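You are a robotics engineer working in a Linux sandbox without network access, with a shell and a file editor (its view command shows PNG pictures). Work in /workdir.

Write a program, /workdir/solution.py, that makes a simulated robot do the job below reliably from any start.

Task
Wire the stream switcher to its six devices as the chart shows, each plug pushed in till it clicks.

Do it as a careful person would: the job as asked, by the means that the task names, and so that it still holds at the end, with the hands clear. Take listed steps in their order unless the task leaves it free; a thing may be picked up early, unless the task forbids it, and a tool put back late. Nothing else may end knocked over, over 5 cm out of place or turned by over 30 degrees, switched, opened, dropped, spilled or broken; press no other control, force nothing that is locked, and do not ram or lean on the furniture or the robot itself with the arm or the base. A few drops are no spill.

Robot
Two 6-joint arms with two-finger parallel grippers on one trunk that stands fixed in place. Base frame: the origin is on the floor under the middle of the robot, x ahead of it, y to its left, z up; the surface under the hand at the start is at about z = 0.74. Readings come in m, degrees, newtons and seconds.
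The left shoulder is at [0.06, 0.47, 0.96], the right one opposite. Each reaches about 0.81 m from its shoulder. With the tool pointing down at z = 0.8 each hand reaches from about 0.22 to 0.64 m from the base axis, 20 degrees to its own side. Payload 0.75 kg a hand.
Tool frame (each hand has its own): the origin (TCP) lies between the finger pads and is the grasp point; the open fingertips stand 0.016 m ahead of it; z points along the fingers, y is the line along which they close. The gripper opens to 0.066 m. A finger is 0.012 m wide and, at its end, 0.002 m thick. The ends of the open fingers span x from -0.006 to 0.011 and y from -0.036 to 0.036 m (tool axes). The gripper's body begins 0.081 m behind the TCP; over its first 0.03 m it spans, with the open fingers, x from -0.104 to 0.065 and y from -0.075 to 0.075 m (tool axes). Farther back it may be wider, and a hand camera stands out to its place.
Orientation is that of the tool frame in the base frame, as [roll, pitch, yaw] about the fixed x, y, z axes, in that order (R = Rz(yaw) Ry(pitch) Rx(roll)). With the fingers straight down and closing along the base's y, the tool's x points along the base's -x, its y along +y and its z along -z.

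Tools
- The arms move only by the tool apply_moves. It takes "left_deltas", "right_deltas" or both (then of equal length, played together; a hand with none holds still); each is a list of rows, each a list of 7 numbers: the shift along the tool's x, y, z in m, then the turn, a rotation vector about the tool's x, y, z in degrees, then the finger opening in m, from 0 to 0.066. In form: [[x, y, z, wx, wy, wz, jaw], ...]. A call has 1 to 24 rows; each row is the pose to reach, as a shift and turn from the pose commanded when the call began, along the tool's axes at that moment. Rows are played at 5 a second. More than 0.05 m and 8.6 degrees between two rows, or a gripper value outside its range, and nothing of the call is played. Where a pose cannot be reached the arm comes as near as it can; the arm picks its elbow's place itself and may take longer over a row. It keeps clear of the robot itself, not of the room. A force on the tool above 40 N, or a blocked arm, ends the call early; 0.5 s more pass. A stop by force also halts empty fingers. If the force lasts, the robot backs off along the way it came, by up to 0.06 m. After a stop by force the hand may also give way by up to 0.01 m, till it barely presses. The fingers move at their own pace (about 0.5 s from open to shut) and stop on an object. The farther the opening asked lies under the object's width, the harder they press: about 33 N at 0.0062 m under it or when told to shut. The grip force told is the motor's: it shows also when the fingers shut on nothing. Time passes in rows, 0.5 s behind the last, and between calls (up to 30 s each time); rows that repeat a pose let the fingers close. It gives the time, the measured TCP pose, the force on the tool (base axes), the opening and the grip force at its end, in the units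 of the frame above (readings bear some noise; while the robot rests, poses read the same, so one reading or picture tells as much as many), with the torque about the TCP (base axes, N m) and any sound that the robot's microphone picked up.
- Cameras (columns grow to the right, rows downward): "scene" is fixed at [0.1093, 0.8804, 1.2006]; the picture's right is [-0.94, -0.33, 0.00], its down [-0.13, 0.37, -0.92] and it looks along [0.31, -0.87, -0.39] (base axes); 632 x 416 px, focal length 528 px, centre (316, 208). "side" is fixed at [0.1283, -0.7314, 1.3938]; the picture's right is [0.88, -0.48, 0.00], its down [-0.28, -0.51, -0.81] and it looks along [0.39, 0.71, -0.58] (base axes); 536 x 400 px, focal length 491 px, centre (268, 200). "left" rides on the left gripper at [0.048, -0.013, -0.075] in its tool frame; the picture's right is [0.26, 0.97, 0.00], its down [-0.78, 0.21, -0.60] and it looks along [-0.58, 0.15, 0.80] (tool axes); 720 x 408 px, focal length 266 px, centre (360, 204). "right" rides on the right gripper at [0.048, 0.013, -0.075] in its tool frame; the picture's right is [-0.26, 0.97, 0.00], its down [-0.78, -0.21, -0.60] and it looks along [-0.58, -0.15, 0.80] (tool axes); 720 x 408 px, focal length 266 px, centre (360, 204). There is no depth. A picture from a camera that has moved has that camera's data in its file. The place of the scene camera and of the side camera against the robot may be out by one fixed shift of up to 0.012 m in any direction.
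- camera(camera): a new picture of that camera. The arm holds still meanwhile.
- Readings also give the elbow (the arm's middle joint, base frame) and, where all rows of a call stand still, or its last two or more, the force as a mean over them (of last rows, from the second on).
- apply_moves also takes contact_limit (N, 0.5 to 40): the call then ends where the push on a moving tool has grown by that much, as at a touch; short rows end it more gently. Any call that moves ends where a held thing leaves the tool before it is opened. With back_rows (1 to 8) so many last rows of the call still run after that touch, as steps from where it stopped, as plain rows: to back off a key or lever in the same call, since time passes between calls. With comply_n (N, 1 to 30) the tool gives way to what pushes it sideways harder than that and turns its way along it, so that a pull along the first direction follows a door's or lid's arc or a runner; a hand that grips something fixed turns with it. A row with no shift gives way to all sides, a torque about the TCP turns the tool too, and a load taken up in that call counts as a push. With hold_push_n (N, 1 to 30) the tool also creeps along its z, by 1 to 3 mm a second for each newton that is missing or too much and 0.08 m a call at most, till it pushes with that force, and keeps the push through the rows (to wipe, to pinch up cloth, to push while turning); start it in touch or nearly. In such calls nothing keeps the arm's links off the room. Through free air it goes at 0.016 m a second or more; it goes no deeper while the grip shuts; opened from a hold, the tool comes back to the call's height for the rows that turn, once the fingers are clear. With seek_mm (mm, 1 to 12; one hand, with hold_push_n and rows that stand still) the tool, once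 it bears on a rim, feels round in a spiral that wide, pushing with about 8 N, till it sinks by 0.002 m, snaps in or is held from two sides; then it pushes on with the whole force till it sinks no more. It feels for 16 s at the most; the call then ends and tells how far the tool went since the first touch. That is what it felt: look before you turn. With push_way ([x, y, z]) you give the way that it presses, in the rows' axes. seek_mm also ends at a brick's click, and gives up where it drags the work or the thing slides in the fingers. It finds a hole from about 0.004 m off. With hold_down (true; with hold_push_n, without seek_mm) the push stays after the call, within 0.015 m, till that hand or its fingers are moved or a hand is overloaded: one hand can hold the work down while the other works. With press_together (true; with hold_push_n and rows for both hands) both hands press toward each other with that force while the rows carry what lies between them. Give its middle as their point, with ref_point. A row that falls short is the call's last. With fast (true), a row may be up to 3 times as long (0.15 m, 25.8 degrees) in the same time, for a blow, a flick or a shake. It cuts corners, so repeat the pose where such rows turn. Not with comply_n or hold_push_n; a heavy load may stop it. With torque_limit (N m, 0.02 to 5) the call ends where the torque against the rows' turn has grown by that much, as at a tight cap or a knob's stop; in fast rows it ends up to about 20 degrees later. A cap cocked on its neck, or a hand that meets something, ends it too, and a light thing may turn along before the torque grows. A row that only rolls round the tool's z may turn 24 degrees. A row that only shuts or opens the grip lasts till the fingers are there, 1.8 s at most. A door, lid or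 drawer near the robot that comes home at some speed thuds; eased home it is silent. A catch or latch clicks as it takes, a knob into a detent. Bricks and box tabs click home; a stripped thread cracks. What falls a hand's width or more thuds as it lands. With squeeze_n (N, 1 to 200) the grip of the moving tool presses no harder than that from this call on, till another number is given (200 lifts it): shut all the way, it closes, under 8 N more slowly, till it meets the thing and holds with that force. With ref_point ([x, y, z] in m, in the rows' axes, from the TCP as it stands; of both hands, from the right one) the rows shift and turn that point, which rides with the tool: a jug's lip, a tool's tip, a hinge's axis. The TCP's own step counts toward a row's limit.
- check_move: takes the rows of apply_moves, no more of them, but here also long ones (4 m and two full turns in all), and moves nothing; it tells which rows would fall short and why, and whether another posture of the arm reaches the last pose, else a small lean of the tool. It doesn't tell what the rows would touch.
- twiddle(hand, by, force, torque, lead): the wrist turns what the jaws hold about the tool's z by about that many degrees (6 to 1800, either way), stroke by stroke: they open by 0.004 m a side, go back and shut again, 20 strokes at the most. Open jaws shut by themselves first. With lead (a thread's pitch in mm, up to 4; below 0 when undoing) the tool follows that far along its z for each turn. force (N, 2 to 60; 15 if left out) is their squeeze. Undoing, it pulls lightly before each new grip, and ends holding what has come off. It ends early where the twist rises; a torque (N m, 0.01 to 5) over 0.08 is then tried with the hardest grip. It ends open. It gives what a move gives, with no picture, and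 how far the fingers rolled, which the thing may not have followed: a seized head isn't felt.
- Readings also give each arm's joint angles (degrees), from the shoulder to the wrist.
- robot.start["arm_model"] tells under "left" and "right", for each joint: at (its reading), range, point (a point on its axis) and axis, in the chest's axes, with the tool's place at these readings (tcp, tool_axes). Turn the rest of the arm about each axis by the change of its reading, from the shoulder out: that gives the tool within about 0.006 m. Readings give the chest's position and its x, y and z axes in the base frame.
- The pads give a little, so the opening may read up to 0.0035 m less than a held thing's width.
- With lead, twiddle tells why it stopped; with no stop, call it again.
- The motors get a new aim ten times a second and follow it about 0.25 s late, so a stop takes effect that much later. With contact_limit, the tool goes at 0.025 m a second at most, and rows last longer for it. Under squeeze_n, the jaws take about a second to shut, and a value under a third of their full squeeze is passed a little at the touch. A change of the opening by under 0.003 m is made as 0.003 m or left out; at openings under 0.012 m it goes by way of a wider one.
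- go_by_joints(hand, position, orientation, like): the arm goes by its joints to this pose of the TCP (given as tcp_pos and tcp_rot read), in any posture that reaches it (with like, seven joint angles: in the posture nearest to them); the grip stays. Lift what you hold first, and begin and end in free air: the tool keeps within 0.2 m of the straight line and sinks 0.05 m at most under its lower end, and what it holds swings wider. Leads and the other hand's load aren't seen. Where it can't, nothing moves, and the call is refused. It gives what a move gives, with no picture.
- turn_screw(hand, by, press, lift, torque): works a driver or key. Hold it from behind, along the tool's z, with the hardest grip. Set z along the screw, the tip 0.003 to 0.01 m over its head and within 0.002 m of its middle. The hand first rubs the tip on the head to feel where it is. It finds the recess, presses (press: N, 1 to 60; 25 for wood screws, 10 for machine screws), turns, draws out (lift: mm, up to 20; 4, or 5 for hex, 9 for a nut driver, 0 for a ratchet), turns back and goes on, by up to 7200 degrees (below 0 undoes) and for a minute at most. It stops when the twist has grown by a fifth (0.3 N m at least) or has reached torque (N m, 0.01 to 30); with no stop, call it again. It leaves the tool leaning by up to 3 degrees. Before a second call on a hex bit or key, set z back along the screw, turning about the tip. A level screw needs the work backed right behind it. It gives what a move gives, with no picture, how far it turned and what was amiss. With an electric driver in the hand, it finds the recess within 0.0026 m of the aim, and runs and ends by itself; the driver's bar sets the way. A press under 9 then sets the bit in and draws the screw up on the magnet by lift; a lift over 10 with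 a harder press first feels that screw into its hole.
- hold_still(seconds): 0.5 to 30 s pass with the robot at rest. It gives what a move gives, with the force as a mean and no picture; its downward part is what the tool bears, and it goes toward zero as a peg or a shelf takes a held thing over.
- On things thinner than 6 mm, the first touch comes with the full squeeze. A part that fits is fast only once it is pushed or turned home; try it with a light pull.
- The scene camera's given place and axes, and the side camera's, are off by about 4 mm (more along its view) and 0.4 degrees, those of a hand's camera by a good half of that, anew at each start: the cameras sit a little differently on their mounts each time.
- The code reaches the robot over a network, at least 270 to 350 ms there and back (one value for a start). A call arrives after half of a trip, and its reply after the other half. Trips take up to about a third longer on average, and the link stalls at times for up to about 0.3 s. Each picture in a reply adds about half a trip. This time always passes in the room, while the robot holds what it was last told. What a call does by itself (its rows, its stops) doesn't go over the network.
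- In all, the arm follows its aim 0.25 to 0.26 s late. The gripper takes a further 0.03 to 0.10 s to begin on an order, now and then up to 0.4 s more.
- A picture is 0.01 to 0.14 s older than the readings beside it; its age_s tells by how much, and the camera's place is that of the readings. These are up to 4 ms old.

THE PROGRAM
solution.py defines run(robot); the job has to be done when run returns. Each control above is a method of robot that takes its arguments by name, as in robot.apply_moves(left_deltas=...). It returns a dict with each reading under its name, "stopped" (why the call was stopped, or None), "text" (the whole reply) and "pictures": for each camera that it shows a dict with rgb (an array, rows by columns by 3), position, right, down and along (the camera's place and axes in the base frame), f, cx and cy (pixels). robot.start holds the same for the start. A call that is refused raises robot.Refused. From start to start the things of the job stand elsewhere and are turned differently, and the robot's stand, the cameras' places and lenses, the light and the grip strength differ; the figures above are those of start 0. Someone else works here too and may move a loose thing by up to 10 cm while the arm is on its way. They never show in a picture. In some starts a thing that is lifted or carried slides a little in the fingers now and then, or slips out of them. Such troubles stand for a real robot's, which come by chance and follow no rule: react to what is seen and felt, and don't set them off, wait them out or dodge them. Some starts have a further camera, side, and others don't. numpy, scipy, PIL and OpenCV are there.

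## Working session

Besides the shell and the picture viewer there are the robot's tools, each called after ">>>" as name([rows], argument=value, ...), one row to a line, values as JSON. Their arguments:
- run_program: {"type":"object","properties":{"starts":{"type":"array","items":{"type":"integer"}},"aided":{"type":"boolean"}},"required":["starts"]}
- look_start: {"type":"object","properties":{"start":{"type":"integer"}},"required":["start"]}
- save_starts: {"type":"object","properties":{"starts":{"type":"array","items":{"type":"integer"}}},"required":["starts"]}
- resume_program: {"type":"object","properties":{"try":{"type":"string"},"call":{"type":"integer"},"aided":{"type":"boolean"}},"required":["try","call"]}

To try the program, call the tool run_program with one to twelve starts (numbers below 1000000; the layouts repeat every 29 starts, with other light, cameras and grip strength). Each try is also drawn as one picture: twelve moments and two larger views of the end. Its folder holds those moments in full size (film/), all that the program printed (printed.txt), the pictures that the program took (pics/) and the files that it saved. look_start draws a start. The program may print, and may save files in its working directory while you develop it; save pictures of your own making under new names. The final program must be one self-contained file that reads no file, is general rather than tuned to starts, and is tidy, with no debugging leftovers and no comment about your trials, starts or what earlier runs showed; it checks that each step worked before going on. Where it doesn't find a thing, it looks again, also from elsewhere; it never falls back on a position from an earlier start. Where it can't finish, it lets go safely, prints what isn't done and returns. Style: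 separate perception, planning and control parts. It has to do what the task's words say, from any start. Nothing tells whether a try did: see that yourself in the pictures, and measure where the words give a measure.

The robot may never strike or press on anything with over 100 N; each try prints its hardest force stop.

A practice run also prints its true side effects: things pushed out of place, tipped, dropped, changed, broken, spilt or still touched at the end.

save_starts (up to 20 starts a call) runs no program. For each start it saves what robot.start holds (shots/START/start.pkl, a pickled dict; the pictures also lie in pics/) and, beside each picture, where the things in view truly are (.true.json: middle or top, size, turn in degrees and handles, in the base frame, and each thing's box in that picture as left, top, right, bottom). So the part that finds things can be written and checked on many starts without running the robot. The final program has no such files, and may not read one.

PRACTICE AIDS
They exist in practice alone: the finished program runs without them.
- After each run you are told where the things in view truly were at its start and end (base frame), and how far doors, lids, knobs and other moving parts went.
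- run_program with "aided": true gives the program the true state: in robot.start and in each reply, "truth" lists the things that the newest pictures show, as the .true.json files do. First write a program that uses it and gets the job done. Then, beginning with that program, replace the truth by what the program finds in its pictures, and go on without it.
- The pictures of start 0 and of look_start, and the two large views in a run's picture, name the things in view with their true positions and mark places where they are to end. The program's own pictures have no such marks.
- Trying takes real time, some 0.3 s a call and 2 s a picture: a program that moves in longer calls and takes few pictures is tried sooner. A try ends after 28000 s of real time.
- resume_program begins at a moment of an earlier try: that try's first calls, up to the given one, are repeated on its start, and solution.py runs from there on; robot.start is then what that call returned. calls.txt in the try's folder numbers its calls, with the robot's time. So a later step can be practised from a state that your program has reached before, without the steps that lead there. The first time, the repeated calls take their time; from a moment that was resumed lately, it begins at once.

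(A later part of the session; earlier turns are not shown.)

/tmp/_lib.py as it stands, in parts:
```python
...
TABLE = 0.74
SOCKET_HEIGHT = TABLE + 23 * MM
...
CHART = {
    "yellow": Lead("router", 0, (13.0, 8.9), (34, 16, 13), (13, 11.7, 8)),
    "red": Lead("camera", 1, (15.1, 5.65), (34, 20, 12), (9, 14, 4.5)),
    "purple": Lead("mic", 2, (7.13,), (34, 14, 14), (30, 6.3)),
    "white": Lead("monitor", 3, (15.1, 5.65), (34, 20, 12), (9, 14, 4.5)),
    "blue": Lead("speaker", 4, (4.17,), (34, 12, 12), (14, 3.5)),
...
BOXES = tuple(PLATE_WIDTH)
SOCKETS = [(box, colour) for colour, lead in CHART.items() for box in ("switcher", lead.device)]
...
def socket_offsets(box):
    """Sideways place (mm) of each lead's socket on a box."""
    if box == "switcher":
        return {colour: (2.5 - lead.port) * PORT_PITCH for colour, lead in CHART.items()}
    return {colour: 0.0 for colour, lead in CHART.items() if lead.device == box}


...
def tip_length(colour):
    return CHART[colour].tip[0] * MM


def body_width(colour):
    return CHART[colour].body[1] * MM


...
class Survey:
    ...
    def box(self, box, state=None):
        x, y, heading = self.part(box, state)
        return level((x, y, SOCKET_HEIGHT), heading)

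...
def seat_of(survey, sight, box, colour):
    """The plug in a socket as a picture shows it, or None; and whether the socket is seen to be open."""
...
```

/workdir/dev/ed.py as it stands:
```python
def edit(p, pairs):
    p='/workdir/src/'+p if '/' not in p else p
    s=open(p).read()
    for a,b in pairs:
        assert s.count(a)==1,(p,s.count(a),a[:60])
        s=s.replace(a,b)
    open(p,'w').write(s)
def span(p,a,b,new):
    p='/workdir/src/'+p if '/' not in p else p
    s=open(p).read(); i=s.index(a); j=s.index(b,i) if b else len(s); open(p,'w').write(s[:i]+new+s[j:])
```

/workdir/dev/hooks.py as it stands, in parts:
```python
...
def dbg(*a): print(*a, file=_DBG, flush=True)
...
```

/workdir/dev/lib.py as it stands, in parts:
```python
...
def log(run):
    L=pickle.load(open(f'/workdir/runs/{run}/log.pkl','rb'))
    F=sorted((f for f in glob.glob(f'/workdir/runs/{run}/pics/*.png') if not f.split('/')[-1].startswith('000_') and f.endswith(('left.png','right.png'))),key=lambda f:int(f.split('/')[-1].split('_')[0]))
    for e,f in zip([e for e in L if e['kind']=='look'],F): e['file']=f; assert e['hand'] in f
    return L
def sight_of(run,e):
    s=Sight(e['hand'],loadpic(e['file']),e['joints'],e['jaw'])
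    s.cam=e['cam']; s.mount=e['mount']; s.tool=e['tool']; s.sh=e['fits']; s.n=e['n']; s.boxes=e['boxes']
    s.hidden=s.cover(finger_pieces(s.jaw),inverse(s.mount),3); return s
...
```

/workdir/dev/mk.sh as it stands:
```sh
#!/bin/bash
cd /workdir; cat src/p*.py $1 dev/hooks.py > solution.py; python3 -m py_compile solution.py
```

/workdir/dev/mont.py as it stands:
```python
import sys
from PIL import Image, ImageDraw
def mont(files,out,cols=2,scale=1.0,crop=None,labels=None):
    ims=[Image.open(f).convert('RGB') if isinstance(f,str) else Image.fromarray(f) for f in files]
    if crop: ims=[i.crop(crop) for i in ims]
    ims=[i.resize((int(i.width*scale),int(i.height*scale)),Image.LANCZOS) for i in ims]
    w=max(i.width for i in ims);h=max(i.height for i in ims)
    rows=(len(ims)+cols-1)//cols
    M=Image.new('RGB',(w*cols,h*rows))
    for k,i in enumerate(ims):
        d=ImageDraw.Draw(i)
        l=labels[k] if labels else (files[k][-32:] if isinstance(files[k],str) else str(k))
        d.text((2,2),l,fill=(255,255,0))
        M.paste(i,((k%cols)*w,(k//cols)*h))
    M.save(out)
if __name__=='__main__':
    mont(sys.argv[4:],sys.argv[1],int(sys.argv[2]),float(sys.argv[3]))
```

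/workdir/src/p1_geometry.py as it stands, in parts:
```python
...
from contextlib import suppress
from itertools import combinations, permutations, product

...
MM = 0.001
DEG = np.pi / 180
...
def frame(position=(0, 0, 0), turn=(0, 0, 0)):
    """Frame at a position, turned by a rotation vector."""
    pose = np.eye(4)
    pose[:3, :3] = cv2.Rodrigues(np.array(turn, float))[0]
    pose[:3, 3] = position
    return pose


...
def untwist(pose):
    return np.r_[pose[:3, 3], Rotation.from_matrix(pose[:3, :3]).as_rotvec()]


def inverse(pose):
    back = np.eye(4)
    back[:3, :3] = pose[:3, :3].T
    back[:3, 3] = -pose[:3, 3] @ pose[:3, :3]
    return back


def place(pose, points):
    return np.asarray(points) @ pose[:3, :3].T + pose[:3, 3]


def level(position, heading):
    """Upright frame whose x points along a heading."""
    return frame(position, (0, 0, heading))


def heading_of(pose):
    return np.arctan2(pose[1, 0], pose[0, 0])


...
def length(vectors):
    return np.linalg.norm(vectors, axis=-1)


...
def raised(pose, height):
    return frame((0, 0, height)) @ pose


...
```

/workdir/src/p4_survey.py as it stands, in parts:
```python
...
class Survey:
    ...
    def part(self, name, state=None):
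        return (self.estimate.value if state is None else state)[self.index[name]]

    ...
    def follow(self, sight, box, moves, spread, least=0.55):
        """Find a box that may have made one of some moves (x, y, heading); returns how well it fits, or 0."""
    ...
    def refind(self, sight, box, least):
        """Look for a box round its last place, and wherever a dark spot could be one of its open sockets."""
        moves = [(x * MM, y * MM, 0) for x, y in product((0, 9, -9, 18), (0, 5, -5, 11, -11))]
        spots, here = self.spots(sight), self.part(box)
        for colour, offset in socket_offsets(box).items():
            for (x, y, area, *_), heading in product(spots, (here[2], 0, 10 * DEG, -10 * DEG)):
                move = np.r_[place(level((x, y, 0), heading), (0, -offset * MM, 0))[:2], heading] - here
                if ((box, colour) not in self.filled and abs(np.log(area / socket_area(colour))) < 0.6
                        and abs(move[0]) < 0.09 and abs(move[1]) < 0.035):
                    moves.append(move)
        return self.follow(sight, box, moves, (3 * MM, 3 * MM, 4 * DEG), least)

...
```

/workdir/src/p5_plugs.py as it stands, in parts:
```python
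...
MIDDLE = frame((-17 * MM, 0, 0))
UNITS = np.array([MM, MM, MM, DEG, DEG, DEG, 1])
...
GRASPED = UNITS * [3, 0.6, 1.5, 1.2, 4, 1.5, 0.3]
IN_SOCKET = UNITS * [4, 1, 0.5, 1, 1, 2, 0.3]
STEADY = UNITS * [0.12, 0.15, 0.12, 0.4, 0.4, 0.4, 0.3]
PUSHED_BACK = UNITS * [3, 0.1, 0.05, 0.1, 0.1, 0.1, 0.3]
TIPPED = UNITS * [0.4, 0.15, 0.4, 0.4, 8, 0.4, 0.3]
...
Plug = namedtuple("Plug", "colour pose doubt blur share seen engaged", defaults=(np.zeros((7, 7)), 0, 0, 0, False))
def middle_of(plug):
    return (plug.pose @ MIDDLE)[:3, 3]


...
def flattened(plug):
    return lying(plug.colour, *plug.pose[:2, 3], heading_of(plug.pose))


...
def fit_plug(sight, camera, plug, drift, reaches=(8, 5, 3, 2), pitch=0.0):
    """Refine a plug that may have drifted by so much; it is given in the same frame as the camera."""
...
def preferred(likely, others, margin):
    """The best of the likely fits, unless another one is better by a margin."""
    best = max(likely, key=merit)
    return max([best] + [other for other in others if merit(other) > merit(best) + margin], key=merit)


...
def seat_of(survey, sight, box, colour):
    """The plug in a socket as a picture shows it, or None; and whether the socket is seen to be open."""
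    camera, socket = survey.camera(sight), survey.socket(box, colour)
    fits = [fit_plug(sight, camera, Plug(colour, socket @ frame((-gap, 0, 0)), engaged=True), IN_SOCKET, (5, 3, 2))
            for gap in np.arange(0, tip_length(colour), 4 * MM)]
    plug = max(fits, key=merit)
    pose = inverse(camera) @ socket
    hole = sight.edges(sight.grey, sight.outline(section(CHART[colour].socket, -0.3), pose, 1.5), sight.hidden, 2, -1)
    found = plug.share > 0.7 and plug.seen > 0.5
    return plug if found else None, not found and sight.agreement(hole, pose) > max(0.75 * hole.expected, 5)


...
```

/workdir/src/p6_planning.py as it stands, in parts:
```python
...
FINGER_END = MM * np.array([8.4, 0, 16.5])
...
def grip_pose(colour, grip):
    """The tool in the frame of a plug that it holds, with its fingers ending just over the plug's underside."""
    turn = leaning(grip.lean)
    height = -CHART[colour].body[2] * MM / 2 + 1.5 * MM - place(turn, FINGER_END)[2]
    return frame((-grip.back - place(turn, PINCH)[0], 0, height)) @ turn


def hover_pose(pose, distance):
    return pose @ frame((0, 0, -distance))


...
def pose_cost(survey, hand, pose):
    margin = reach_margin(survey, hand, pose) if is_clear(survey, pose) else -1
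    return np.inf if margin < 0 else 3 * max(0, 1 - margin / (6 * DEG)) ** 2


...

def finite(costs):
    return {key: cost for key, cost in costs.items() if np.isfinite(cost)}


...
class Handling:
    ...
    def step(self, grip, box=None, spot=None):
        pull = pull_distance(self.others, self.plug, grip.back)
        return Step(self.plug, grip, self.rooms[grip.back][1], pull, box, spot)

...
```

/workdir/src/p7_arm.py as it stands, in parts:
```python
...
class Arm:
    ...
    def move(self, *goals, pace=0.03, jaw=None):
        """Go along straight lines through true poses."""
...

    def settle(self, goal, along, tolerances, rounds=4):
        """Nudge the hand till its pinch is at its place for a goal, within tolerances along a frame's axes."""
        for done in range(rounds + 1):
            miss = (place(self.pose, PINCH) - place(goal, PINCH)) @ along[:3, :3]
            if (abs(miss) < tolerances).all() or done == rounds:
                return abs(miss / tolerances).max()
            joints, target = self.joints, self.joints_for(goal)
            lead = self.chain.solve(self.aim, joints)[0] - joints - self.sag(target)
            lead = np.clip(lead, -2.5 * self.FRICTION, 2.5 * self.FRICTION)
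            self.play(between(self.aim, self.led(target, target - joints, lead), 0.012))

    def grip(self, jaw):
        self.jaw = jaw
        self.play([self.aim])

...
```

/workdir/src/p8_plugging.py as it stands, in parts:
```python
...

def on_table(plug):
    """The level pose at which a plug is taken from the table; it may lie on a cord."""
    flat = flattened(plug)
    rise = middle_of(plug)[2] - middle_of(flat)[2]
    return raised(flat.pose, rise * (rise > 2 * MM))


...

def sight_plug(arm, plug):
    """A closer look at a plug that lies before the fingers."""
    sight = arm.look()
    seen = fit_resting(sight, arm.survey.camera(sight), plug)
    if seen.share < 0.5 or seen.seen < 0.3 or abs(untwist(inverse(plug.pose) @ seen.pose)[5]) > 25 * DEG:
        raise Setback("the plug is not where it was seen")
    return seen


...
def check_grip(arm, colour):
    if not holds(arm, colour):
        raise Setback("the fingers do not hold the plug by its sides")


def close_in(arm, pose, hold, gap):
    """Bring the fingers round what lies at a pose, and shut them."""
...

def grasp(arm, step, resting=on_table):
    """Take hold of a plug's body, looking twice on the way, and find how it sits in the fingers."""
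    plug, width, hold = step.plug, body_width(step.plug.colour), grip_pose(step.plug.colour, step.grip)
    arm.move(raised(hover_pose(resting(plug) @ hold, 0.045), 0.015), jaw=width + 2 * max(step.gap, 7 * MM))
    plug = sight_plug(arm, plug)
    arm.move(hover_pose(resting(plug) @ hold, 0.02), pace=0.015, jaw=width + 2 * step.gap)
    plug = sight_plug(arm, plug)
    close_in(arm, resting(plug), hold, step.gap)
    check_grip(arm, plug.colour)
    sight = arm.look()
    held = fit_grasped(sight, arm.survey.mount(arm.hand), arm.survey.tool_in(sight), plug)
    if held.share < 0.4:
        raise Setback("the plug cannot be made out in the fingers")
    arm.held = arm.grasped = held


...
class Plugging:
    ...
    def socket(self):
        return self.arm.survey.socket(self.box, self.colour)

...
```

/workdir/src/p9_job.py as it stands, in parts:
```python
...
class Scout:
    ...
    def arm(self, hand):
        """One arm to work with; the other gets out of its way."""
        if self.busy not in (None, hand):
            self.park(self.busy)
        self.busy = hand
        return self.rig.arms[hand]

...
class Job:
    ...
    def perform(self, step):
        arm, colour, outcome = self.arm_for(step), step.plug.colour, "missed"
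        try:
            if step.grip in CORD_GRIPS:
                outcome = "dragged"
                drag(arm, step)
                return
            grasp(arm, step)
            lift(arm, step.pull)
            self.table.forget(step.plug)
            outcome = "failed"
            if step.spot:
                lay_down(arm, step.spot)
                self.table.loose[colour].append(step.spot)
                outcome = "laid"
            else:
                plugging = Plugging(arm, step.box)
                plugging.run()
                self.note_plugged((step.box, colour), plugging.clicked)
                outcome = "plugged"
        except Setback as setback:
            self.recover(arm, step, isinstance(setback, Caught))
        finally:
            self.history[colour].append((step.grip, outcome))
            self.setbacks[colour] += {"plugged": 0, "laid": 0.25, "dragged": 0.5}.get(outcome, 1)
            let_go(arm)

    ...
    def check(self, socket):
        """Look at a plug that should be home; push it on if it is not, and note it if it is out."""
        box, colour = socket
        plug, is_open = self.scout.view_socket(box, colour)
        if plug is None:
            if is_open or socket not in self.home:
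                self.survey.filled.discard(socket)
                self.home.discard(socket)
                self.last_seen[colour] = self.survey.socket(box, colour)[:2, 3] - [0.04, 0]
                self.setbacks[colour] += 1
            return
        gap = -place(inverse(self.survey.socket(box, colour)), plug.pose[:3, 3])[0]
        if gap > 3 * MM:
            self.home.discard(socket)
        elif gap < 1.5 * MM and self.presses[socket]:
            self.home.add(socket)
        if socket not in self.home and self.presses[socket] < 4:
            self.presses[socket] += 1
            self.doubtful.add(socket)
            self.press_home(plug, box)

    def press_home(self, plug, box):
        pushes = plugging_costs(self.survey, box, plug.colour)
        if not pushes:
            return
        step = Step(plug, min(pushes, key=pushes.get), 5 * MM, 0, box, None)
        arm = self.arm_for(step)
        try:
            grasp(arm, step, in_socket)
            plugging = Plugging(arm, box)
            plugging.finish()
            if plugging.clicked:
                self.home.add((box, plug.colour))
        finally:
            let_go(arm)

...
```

View /workdir/view/a.png

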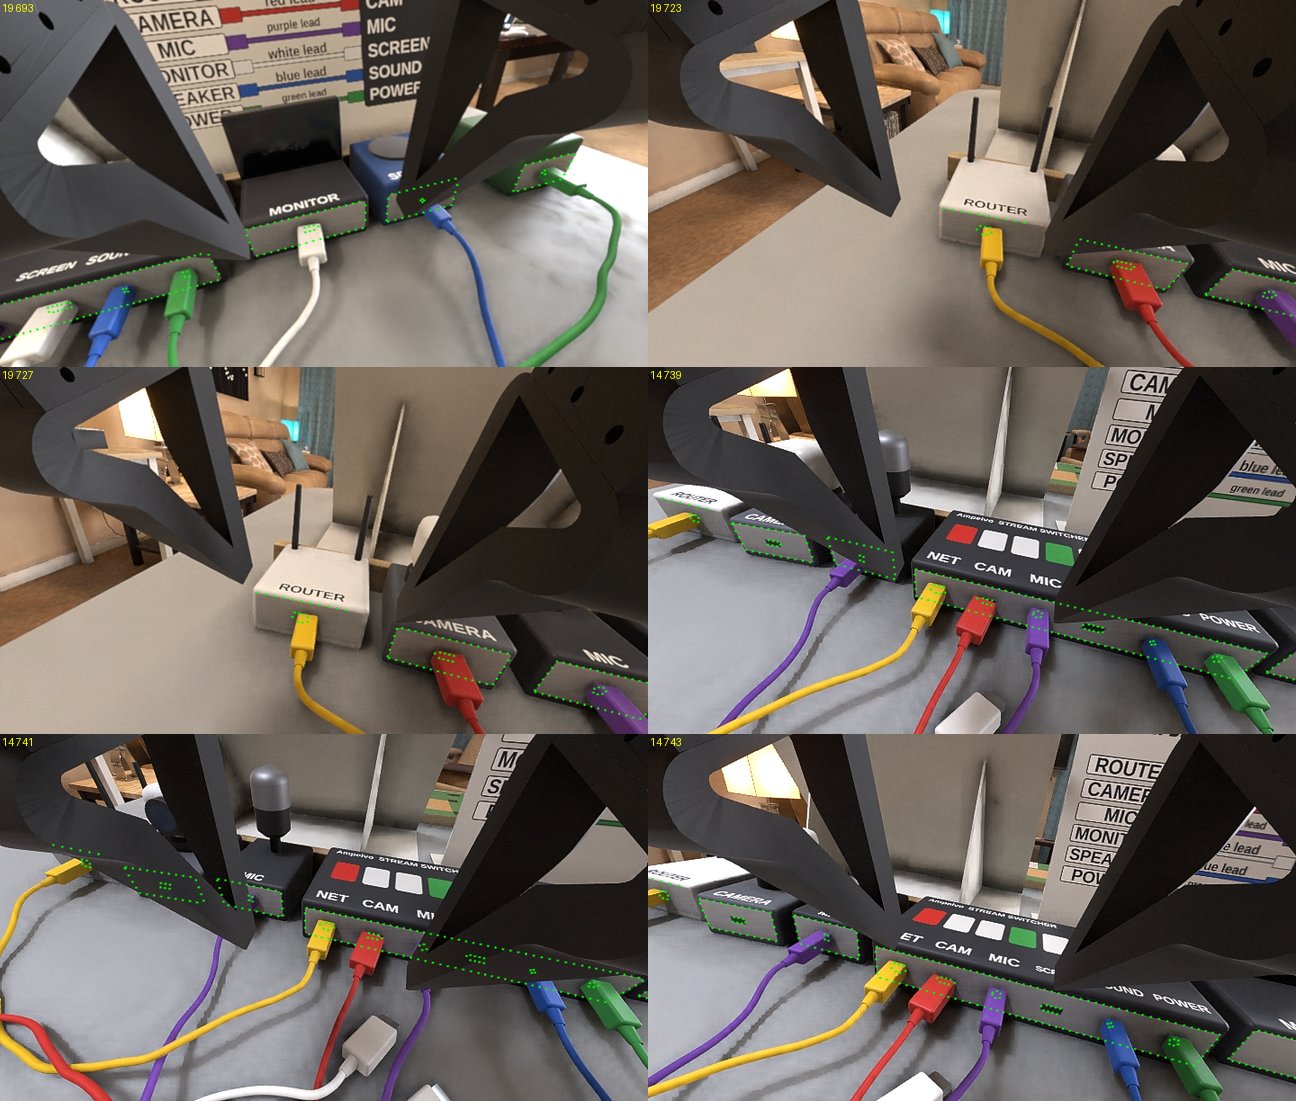

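```bash
cd /workdir/dev && python3 - <<'E'
from ed import *
edit('p7_arm.py',[('''            if (abs(miss) < tolerances).all() or done == rounds:
                return abs(miss / tolerances).max()
''','''            if abs(miss / tolerances).max() < 1 + 0.2 * done or done == rounds:
                return abs(miss / tolerances).max()
'''),('def settle(self, goal, along, tolerances, rounds=4):','def settle(self, goal, along, tolerances, rounds=5):')])
edit('p5_plugs.py',[('''IN_SOCKET = UNITS * [4, 1, 0.5, 1, 1, 2, 0.3]
''','''IN_SOCKET = UNITS * [4, 1, 0.5, 1, 1, 2, 0.3]
ASKEW_IN_SOCKET = UNITS * [4, 4, 0.5, 8, 3, 6, 0.3]
'''),('''    fits = [fit_plug(sight, camera, Plug(colour, socket @ frame((-gap, 0, 0)), engaged=True), IN_SOCKET, (5, 3, 2))
            for gap in np.arange(0, tip_length(colour), 4 * MM)]
    plug = max(fits, key=merit)
''','''    guesses = [Plug(colour, socket @ frame((-gap, 0, 0)), engaged=True)
               for gap in np.arange(0, tip_length(colour), 4 * MM)]
    plug = preferred([fit_plug(sight, camera, guess, IN_SOCKET, (5, 3, 2)) for guess in guesses],
                     [fit_plug(sight, camera, guess, ASKEW_IN_SOCKET, (14, 8, 5, 3, 2)) for guess in guesses], 0.12)
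''')])
edit('p4_survey.py',[('''        spots, here = self.spots(sight), self.part(box)
        for colour, offset''','''        others = np.array([self.socket(*socket)[:2, 3] for socket in SOCKETS if socket[0] in self.known and socket[0] != box])
        spots = [spot for spot in self.spots(sight) if (length(others.reshape(-1, 2) - spot[:2]) > 0.012).all()]
        here = self.part(box)
        for colour, offset'''),
('''                        and abs(move[0]) < 0.09 and abs(move[1]) < 0.035):''','''                        and length(move[:2]) < 0.115 and (box != "switcher" or abs(move[1]) < 0.035)):''')])
span('p8_plugging.py','def on_table(plug):','def sight_plug(','')
edit('p8_plugging.py',[('def grasp(arm, step, resting=on_table):','def grasp(arm, step):')])
span('p8_plugging.py','    plug, width, hold = step.plug, body_width','    check_grip(arm, plug.colour)\n    sight','''    plug, width, hold = step.plug, body_width(step.plug.colour), grip_pose(step.plug.colour, step.grip)
    taken_at = partial(taking_pose, arm.survey, step.grip)
    arm.move(raised(hover_pose(taken_at(plug) @ hold, 0.045), 0.015), jaw=width + 2 * max(step.gap, 7 * MM))
    plug = sight_plug(arm, plug)
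    arm.move(hover_pose(taken_at(plug) @ hold, 0.02), pace=0.015, jaw=width + 2 * step.gap)
    plug = sight_plug(arm, plug)
    close_in(arm, taken_at(plug), hold, step.gap)
''')
edit('p1_geometry.py',[('from itertools','from functools import partial\nfrom itertools')])
edit('p9_job.py',[('grasp(arm, step, in_socket)','grasp(arm, step)')])
edit('p6_planning.py',[('''def finite(costs):''','''def taking_pose(survey, grip, plug):
    """The pose at which the fingers meet a plug: level or, if it rests askew, as far askew as the hand can follow."""
    if plug.engaged:
        return level((*plug.pose[:2, 3], SOCKET_HEIGHT), heading_of(plug.pose))
    flat, hold = flattened(plug), grip_pose(plug.colour, grip)
    rise = middle_of(plug)[2] - middle_of(flat)[2]
    pose = raised(flat.pose, rise * (rise > 2 * MM))
    tilt = untwist(inverse(pose) @ plug.pose)[3:5]
    if length(tilt) > 6 * DEG and plug.share > 0.85:
        ends = FINGER_END + np.outer((1, -1), (0, body_width(plug.colour) / 2 + 5 * MM, 0))
        for share in (1, 0.8, 0.6, 0.4, 0.2):
            askew = pose @ MIDDLE @ frame(turn=np.r_[share * tilt, 0]) @ inverse(MIDDLE)
            askew = raised(askew, max(0, TABLE + MM - place(askew @ hold, ends)[:, 2].min()))
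            if pose_cost(survey, grip.hand, askew @ hold) < 2:
                return askew
    return pose


def finite(costs):''')])
E
cd /workdir; dev/mk.sh; sed -n 50,90p dev/lib.py; cat dev/t23.py | head -30
```

```text
    for d in L[:-1]:
        s=Sight(d['hand'],dict(rgb=d['rgb'],f=266.,cx=360.,cy=204.,right=[1,0,0],down=[0,1,0],along=[0,0,1],position=[0,0,0]),None,d['jaw']); s.cam=d['cam']; s.hidden=d['hidden']; s.sh=d['sh']; out.append(s)
    return out,L[-1]
def draw_plug(im,s,colour,pose,k=2,c=(0,255,255)):
    for pc in plug_pieces(colour): dots(im,s.outline(pc,pose,3)[1],c,k)
from util import loadpic
def log(run):
    L=pickle.load(open(f'/workdir/runs/{run}/log.pkl','rb'))
    F=sorted((f for f in glob.glob(f'/workdir/runs/{run}/pics/*.png') if not f.split('/')[-1].startswith('000_') and f.endswith(('left.png','right.png'))),key=lambda f:int(f.split('/')[-1].split('_')[0]))
    for e,f in zip([e for e in L if e['kind']=='look'],F): e['file']=f; assert e['hand'] in f
    return L
def sight_of(run,e):
    s=Sight(e['hand'],loadpic(e['file']),e['joints'],e['jaw'])
    s.cam=e['cam']; s.mount=e['mount']; s.tool=e['tool']; s.sh=e['fits']; s.n=e['n']; s.boxes=e['boxes']
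    s.hidden=s.cover(finger_pieces(s.jaw),inverse(s.mount),3); return s
def sights(run,dz=0):
    P=[sight_of(run,e) for e in log(run) if e["kind"]=="look"]
    for s in P: s.cam=raised(s.cam,dz)
    return P
def state_at(run,n):
    """survey as it was before the first look after call n"""
    L=[e for e in log(run) if e['kind']=='look']; S=new_survey(start(int(run.split('start')[1])%29))
    e=next(e for e in L if e['n']>=n); S.estimate=Estimate(*[x.copy() for x in e['before']]); S.known=list(e['known']); S.locked=set(HANDS)
    return S,e
from lib import *
# offline check of planning on logged scans
for run in sys.argv[1:]:
    L=[e for e in log(run) if e['kind']=='look' and e.get('scan')]
    S,e=state_at(run,41); T=Table(S); t=time.time()
    for e in [e for e in L if e['n']<42]:
        s=sight_of(run,e); S.camera=lambda sight,state=None: sight.cam; T.update(s)
    print(run,time.time()-t,S.part('switcher'))
    P=lambda p: f"{p.colour[0]}({p.pose[0,3]*1e3:.0f},{p.pose[1,3]*1e3:.0f},{np.degrees(heading_of(p.pose)):.0f})"
    print(' '.join(P(p) for p in T.plugs()))
    order=lead_order(T,list(CHART)); print(order)
    for k,c in enumerate(order):
        paths=[cord_path(S,x) for x in order[k:]]
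        for p in T.plugs():
            if p.colour in order[k+1:] and is_endangered(paths[0],p):
                t=time.time(); st=Handling(T,p).aside(paths[:order.index(p.colour)-k]); print('  ',c,'endangers',P(p),st and (st.grip.hand,round(st.grip.lean/DEG),P(st.spot)),round(time.time()-t,1))
        p,b=moves_of(T,c)[0]; t=time.time(); st=Handling(T,p).to_socket(b); print(c,P(p),b,st and (st.grip.hand,round(st.grip.lean/DEG),st.grip.back,st.box,st.spot and P(st.spot)),round(time.time()-t,1))
```

```bash
cd /workdir/dev && cat > seat.py <<'E'
from lib import *
import re,os
names={b[:3]:b for b in BOXES}; cols={c[0]:c for c in CHART}
for pat in sys.argv[1:]:
  for d in sorted(glob.glob(f'/workdir/runs/{pat}*')):
    run=os.path.basename(d); L={e['n']:e for e in log(run) if e['kind']=='look'}; out=[]
    for l in open(d+'/dbg.txt'):
        m=re.match(r'\?\? +#(\d+) (\w+) (\w) (.*)',l)
        if not m: continue
        e=L[int(m.group(1))]; s=sight_of(run,e); box,c=names[m.group(2)],cols[m.group(3)]
        class S:
            camera=staticmethod(lambda sight: s.cam)
            socket=staticmethod(lambda b,c: e['boxes'][b]@frame((0,socket_offsets(b)[c]*MM,0)))
        p,o=seat_of(S,s,box,c)
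        old=re.match(r'\[ *(-?[\d.]+)',m.group(4)); old=float(old.group(1)) if old else None
        t=untwist(inverse(S.socket(box,c))@p.pose) if p else None
        if (old is None) or p is None or abs(t[0]*1e3-old)>0.7: out.append(f"#{m.group(1)} {box[:3]} {c[0]} old {m.group(4)[:22]} -> {((t[:3]*1e3).round(1),np.degrees(t[3:]).round(),round(p.share,2)) if p else None} {'OPEN' if o else ''}")
    print(run); [print('   ',x) for x in out]
E
python3 seat.py 017 015
```

```text
017_start10
017_start11
017_start12
017_start14
    #730 cam r old none OPEN -> None OPEN
    #739 swi r old none  -> (array([-3.1,  0.8,  0.2]), array([-1., -0., -9.]), 1.0) 
    #741 swi r old none  -> (array([-3. ,  0.9,  0. ]), array([ 1.,  0., -8.]), 1.0) 
    #743 swi r old none  -> (array([-3.2,  0.7, -0.1]), array([-2.,  1., -8.]), 1.0) 
017_start16
017_start18
017_start19
    #693 mon w old none  -> (array([-0.7,  0.6, -0.6]), array([ 1.,  2., -7.]), 1.0) 
    #723 rou y old none  -> (array([-0.6, -6.9, -0.1]), array([1., 1., 6.]), 1.0) 
    #725 rou y old none  -> (array([-0.7, -7.1, -0.1]), array([2., 1., 6.]), 1.0) 
    #727 rou y old none  -> (array([-0.8, -6.5, -0.1]), array([-2.,  0.,  6.]), 1.0) 
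017_start21
017_start22
017_start23
017_start6
017_start7
015_start0
    #1454 swi w old none  -> None 
    #1456 swi w old none  -> None 
    #1458 swi w old none  -> None 
    #1462 swi p old none  -> None 
    #1464 swi p old none  -> None 
    #1466 swi p old none  -> None 
    #1469 swi y old none  -> None 
    #1471 swi y old none  -> None 
    #1473 swi y old none  -> None 
    #1476 mic p old none  -> None 
    #1478 mic p old none  -> None 
    #1480 mic p old none  -> None 
015_start13
    #436 swi p old none OPEN -> None OPEN
    #522 swi p old none OPEN -> None OPEN
    #609 swi p old none OPEN -> None OPEN
    #1354 swi p old none OPEN -> None OPEN
    #1739 swi r old none OPEN -> None OPEN
015_start17
    #1511 mon w old none OPEN -> None OPEN
015_start20
015_start24
015_start27
015_start4
    #603 swi b old [-7.   0.   0.1][1.5 0 -> (array([-5.5, -0.4, -0.5]), array([29.,  2.,  2.]), 1.0) 
    #617 swi b old [-7.6  0.4  0.2][1.8 0 -> (array([-5.5, -0. , -0.6]), array([29.,  2.,  1.]), 1.0) 
015_start9
    #449 mon w old none OPEN -> None OPEN
```

```bash
cd /workdir/dev && python3 - <<'E'
from ed import *
edit('p9_job.py',[('''        if gap > 3 * MM:
            self.home.discard(socket)
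        elif gap < 1.5 * MM and self.presses[socket]:
''','''        if gap > (1.8 + 0.2 * self.presses[socket]) * MM:
            self.home.discard(socket)
        elif self.presses[socket]:
''')])
E
cd /workdir; dev/mk.sh; cd dev; python3 t23.py 017_start6 | head -20
```

```text
017_start6 3.9790306091308594 [0.5305 0.0377 0.0295]
y(419,270,-0) y(417,215,6) r(482,20,-5) r(476,-49,-5) p(420,398,9) p(398,325,4) w(444,63,-13) w(449,129,-6) b(503,-346,17) b(482,-279,15) g(502,-123,-9) g(493,-192,-8)
('white', 'purple', 'yellow', 'red', 'blue', 'green')
   white endangers r(482,20,-5) ('left', 31, 'r(504,93,0)') 0.2
white w(444,63,-13) monitor ('left', 31, 0.018000000000000002, None, 'w(392,-9,0)') 0.8
   purple endangers y(417,215,6) ('left', 31, 'y(498,262,0)') 0.3
purple p(398,325,4) switcher ('left', 28, 0.018000000000000002, 'switcher', None) 0.6
yellow y(417,215,6) switcher ('left', 31, 0.018000000000000002, 'switcher', None) 0.6
red r(482,20,-5) camera ('left', 25, 0.018000000000000002, 'camera', None) 0.5
blue b(482,-279,15) switcher ('right', 22, 0.018000000000000002, 'switcher', None) 0.6
green g(502,-123,-9) switcher ('right', 31, 0.018000000000000002, 'switcher', None) 0.5
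```

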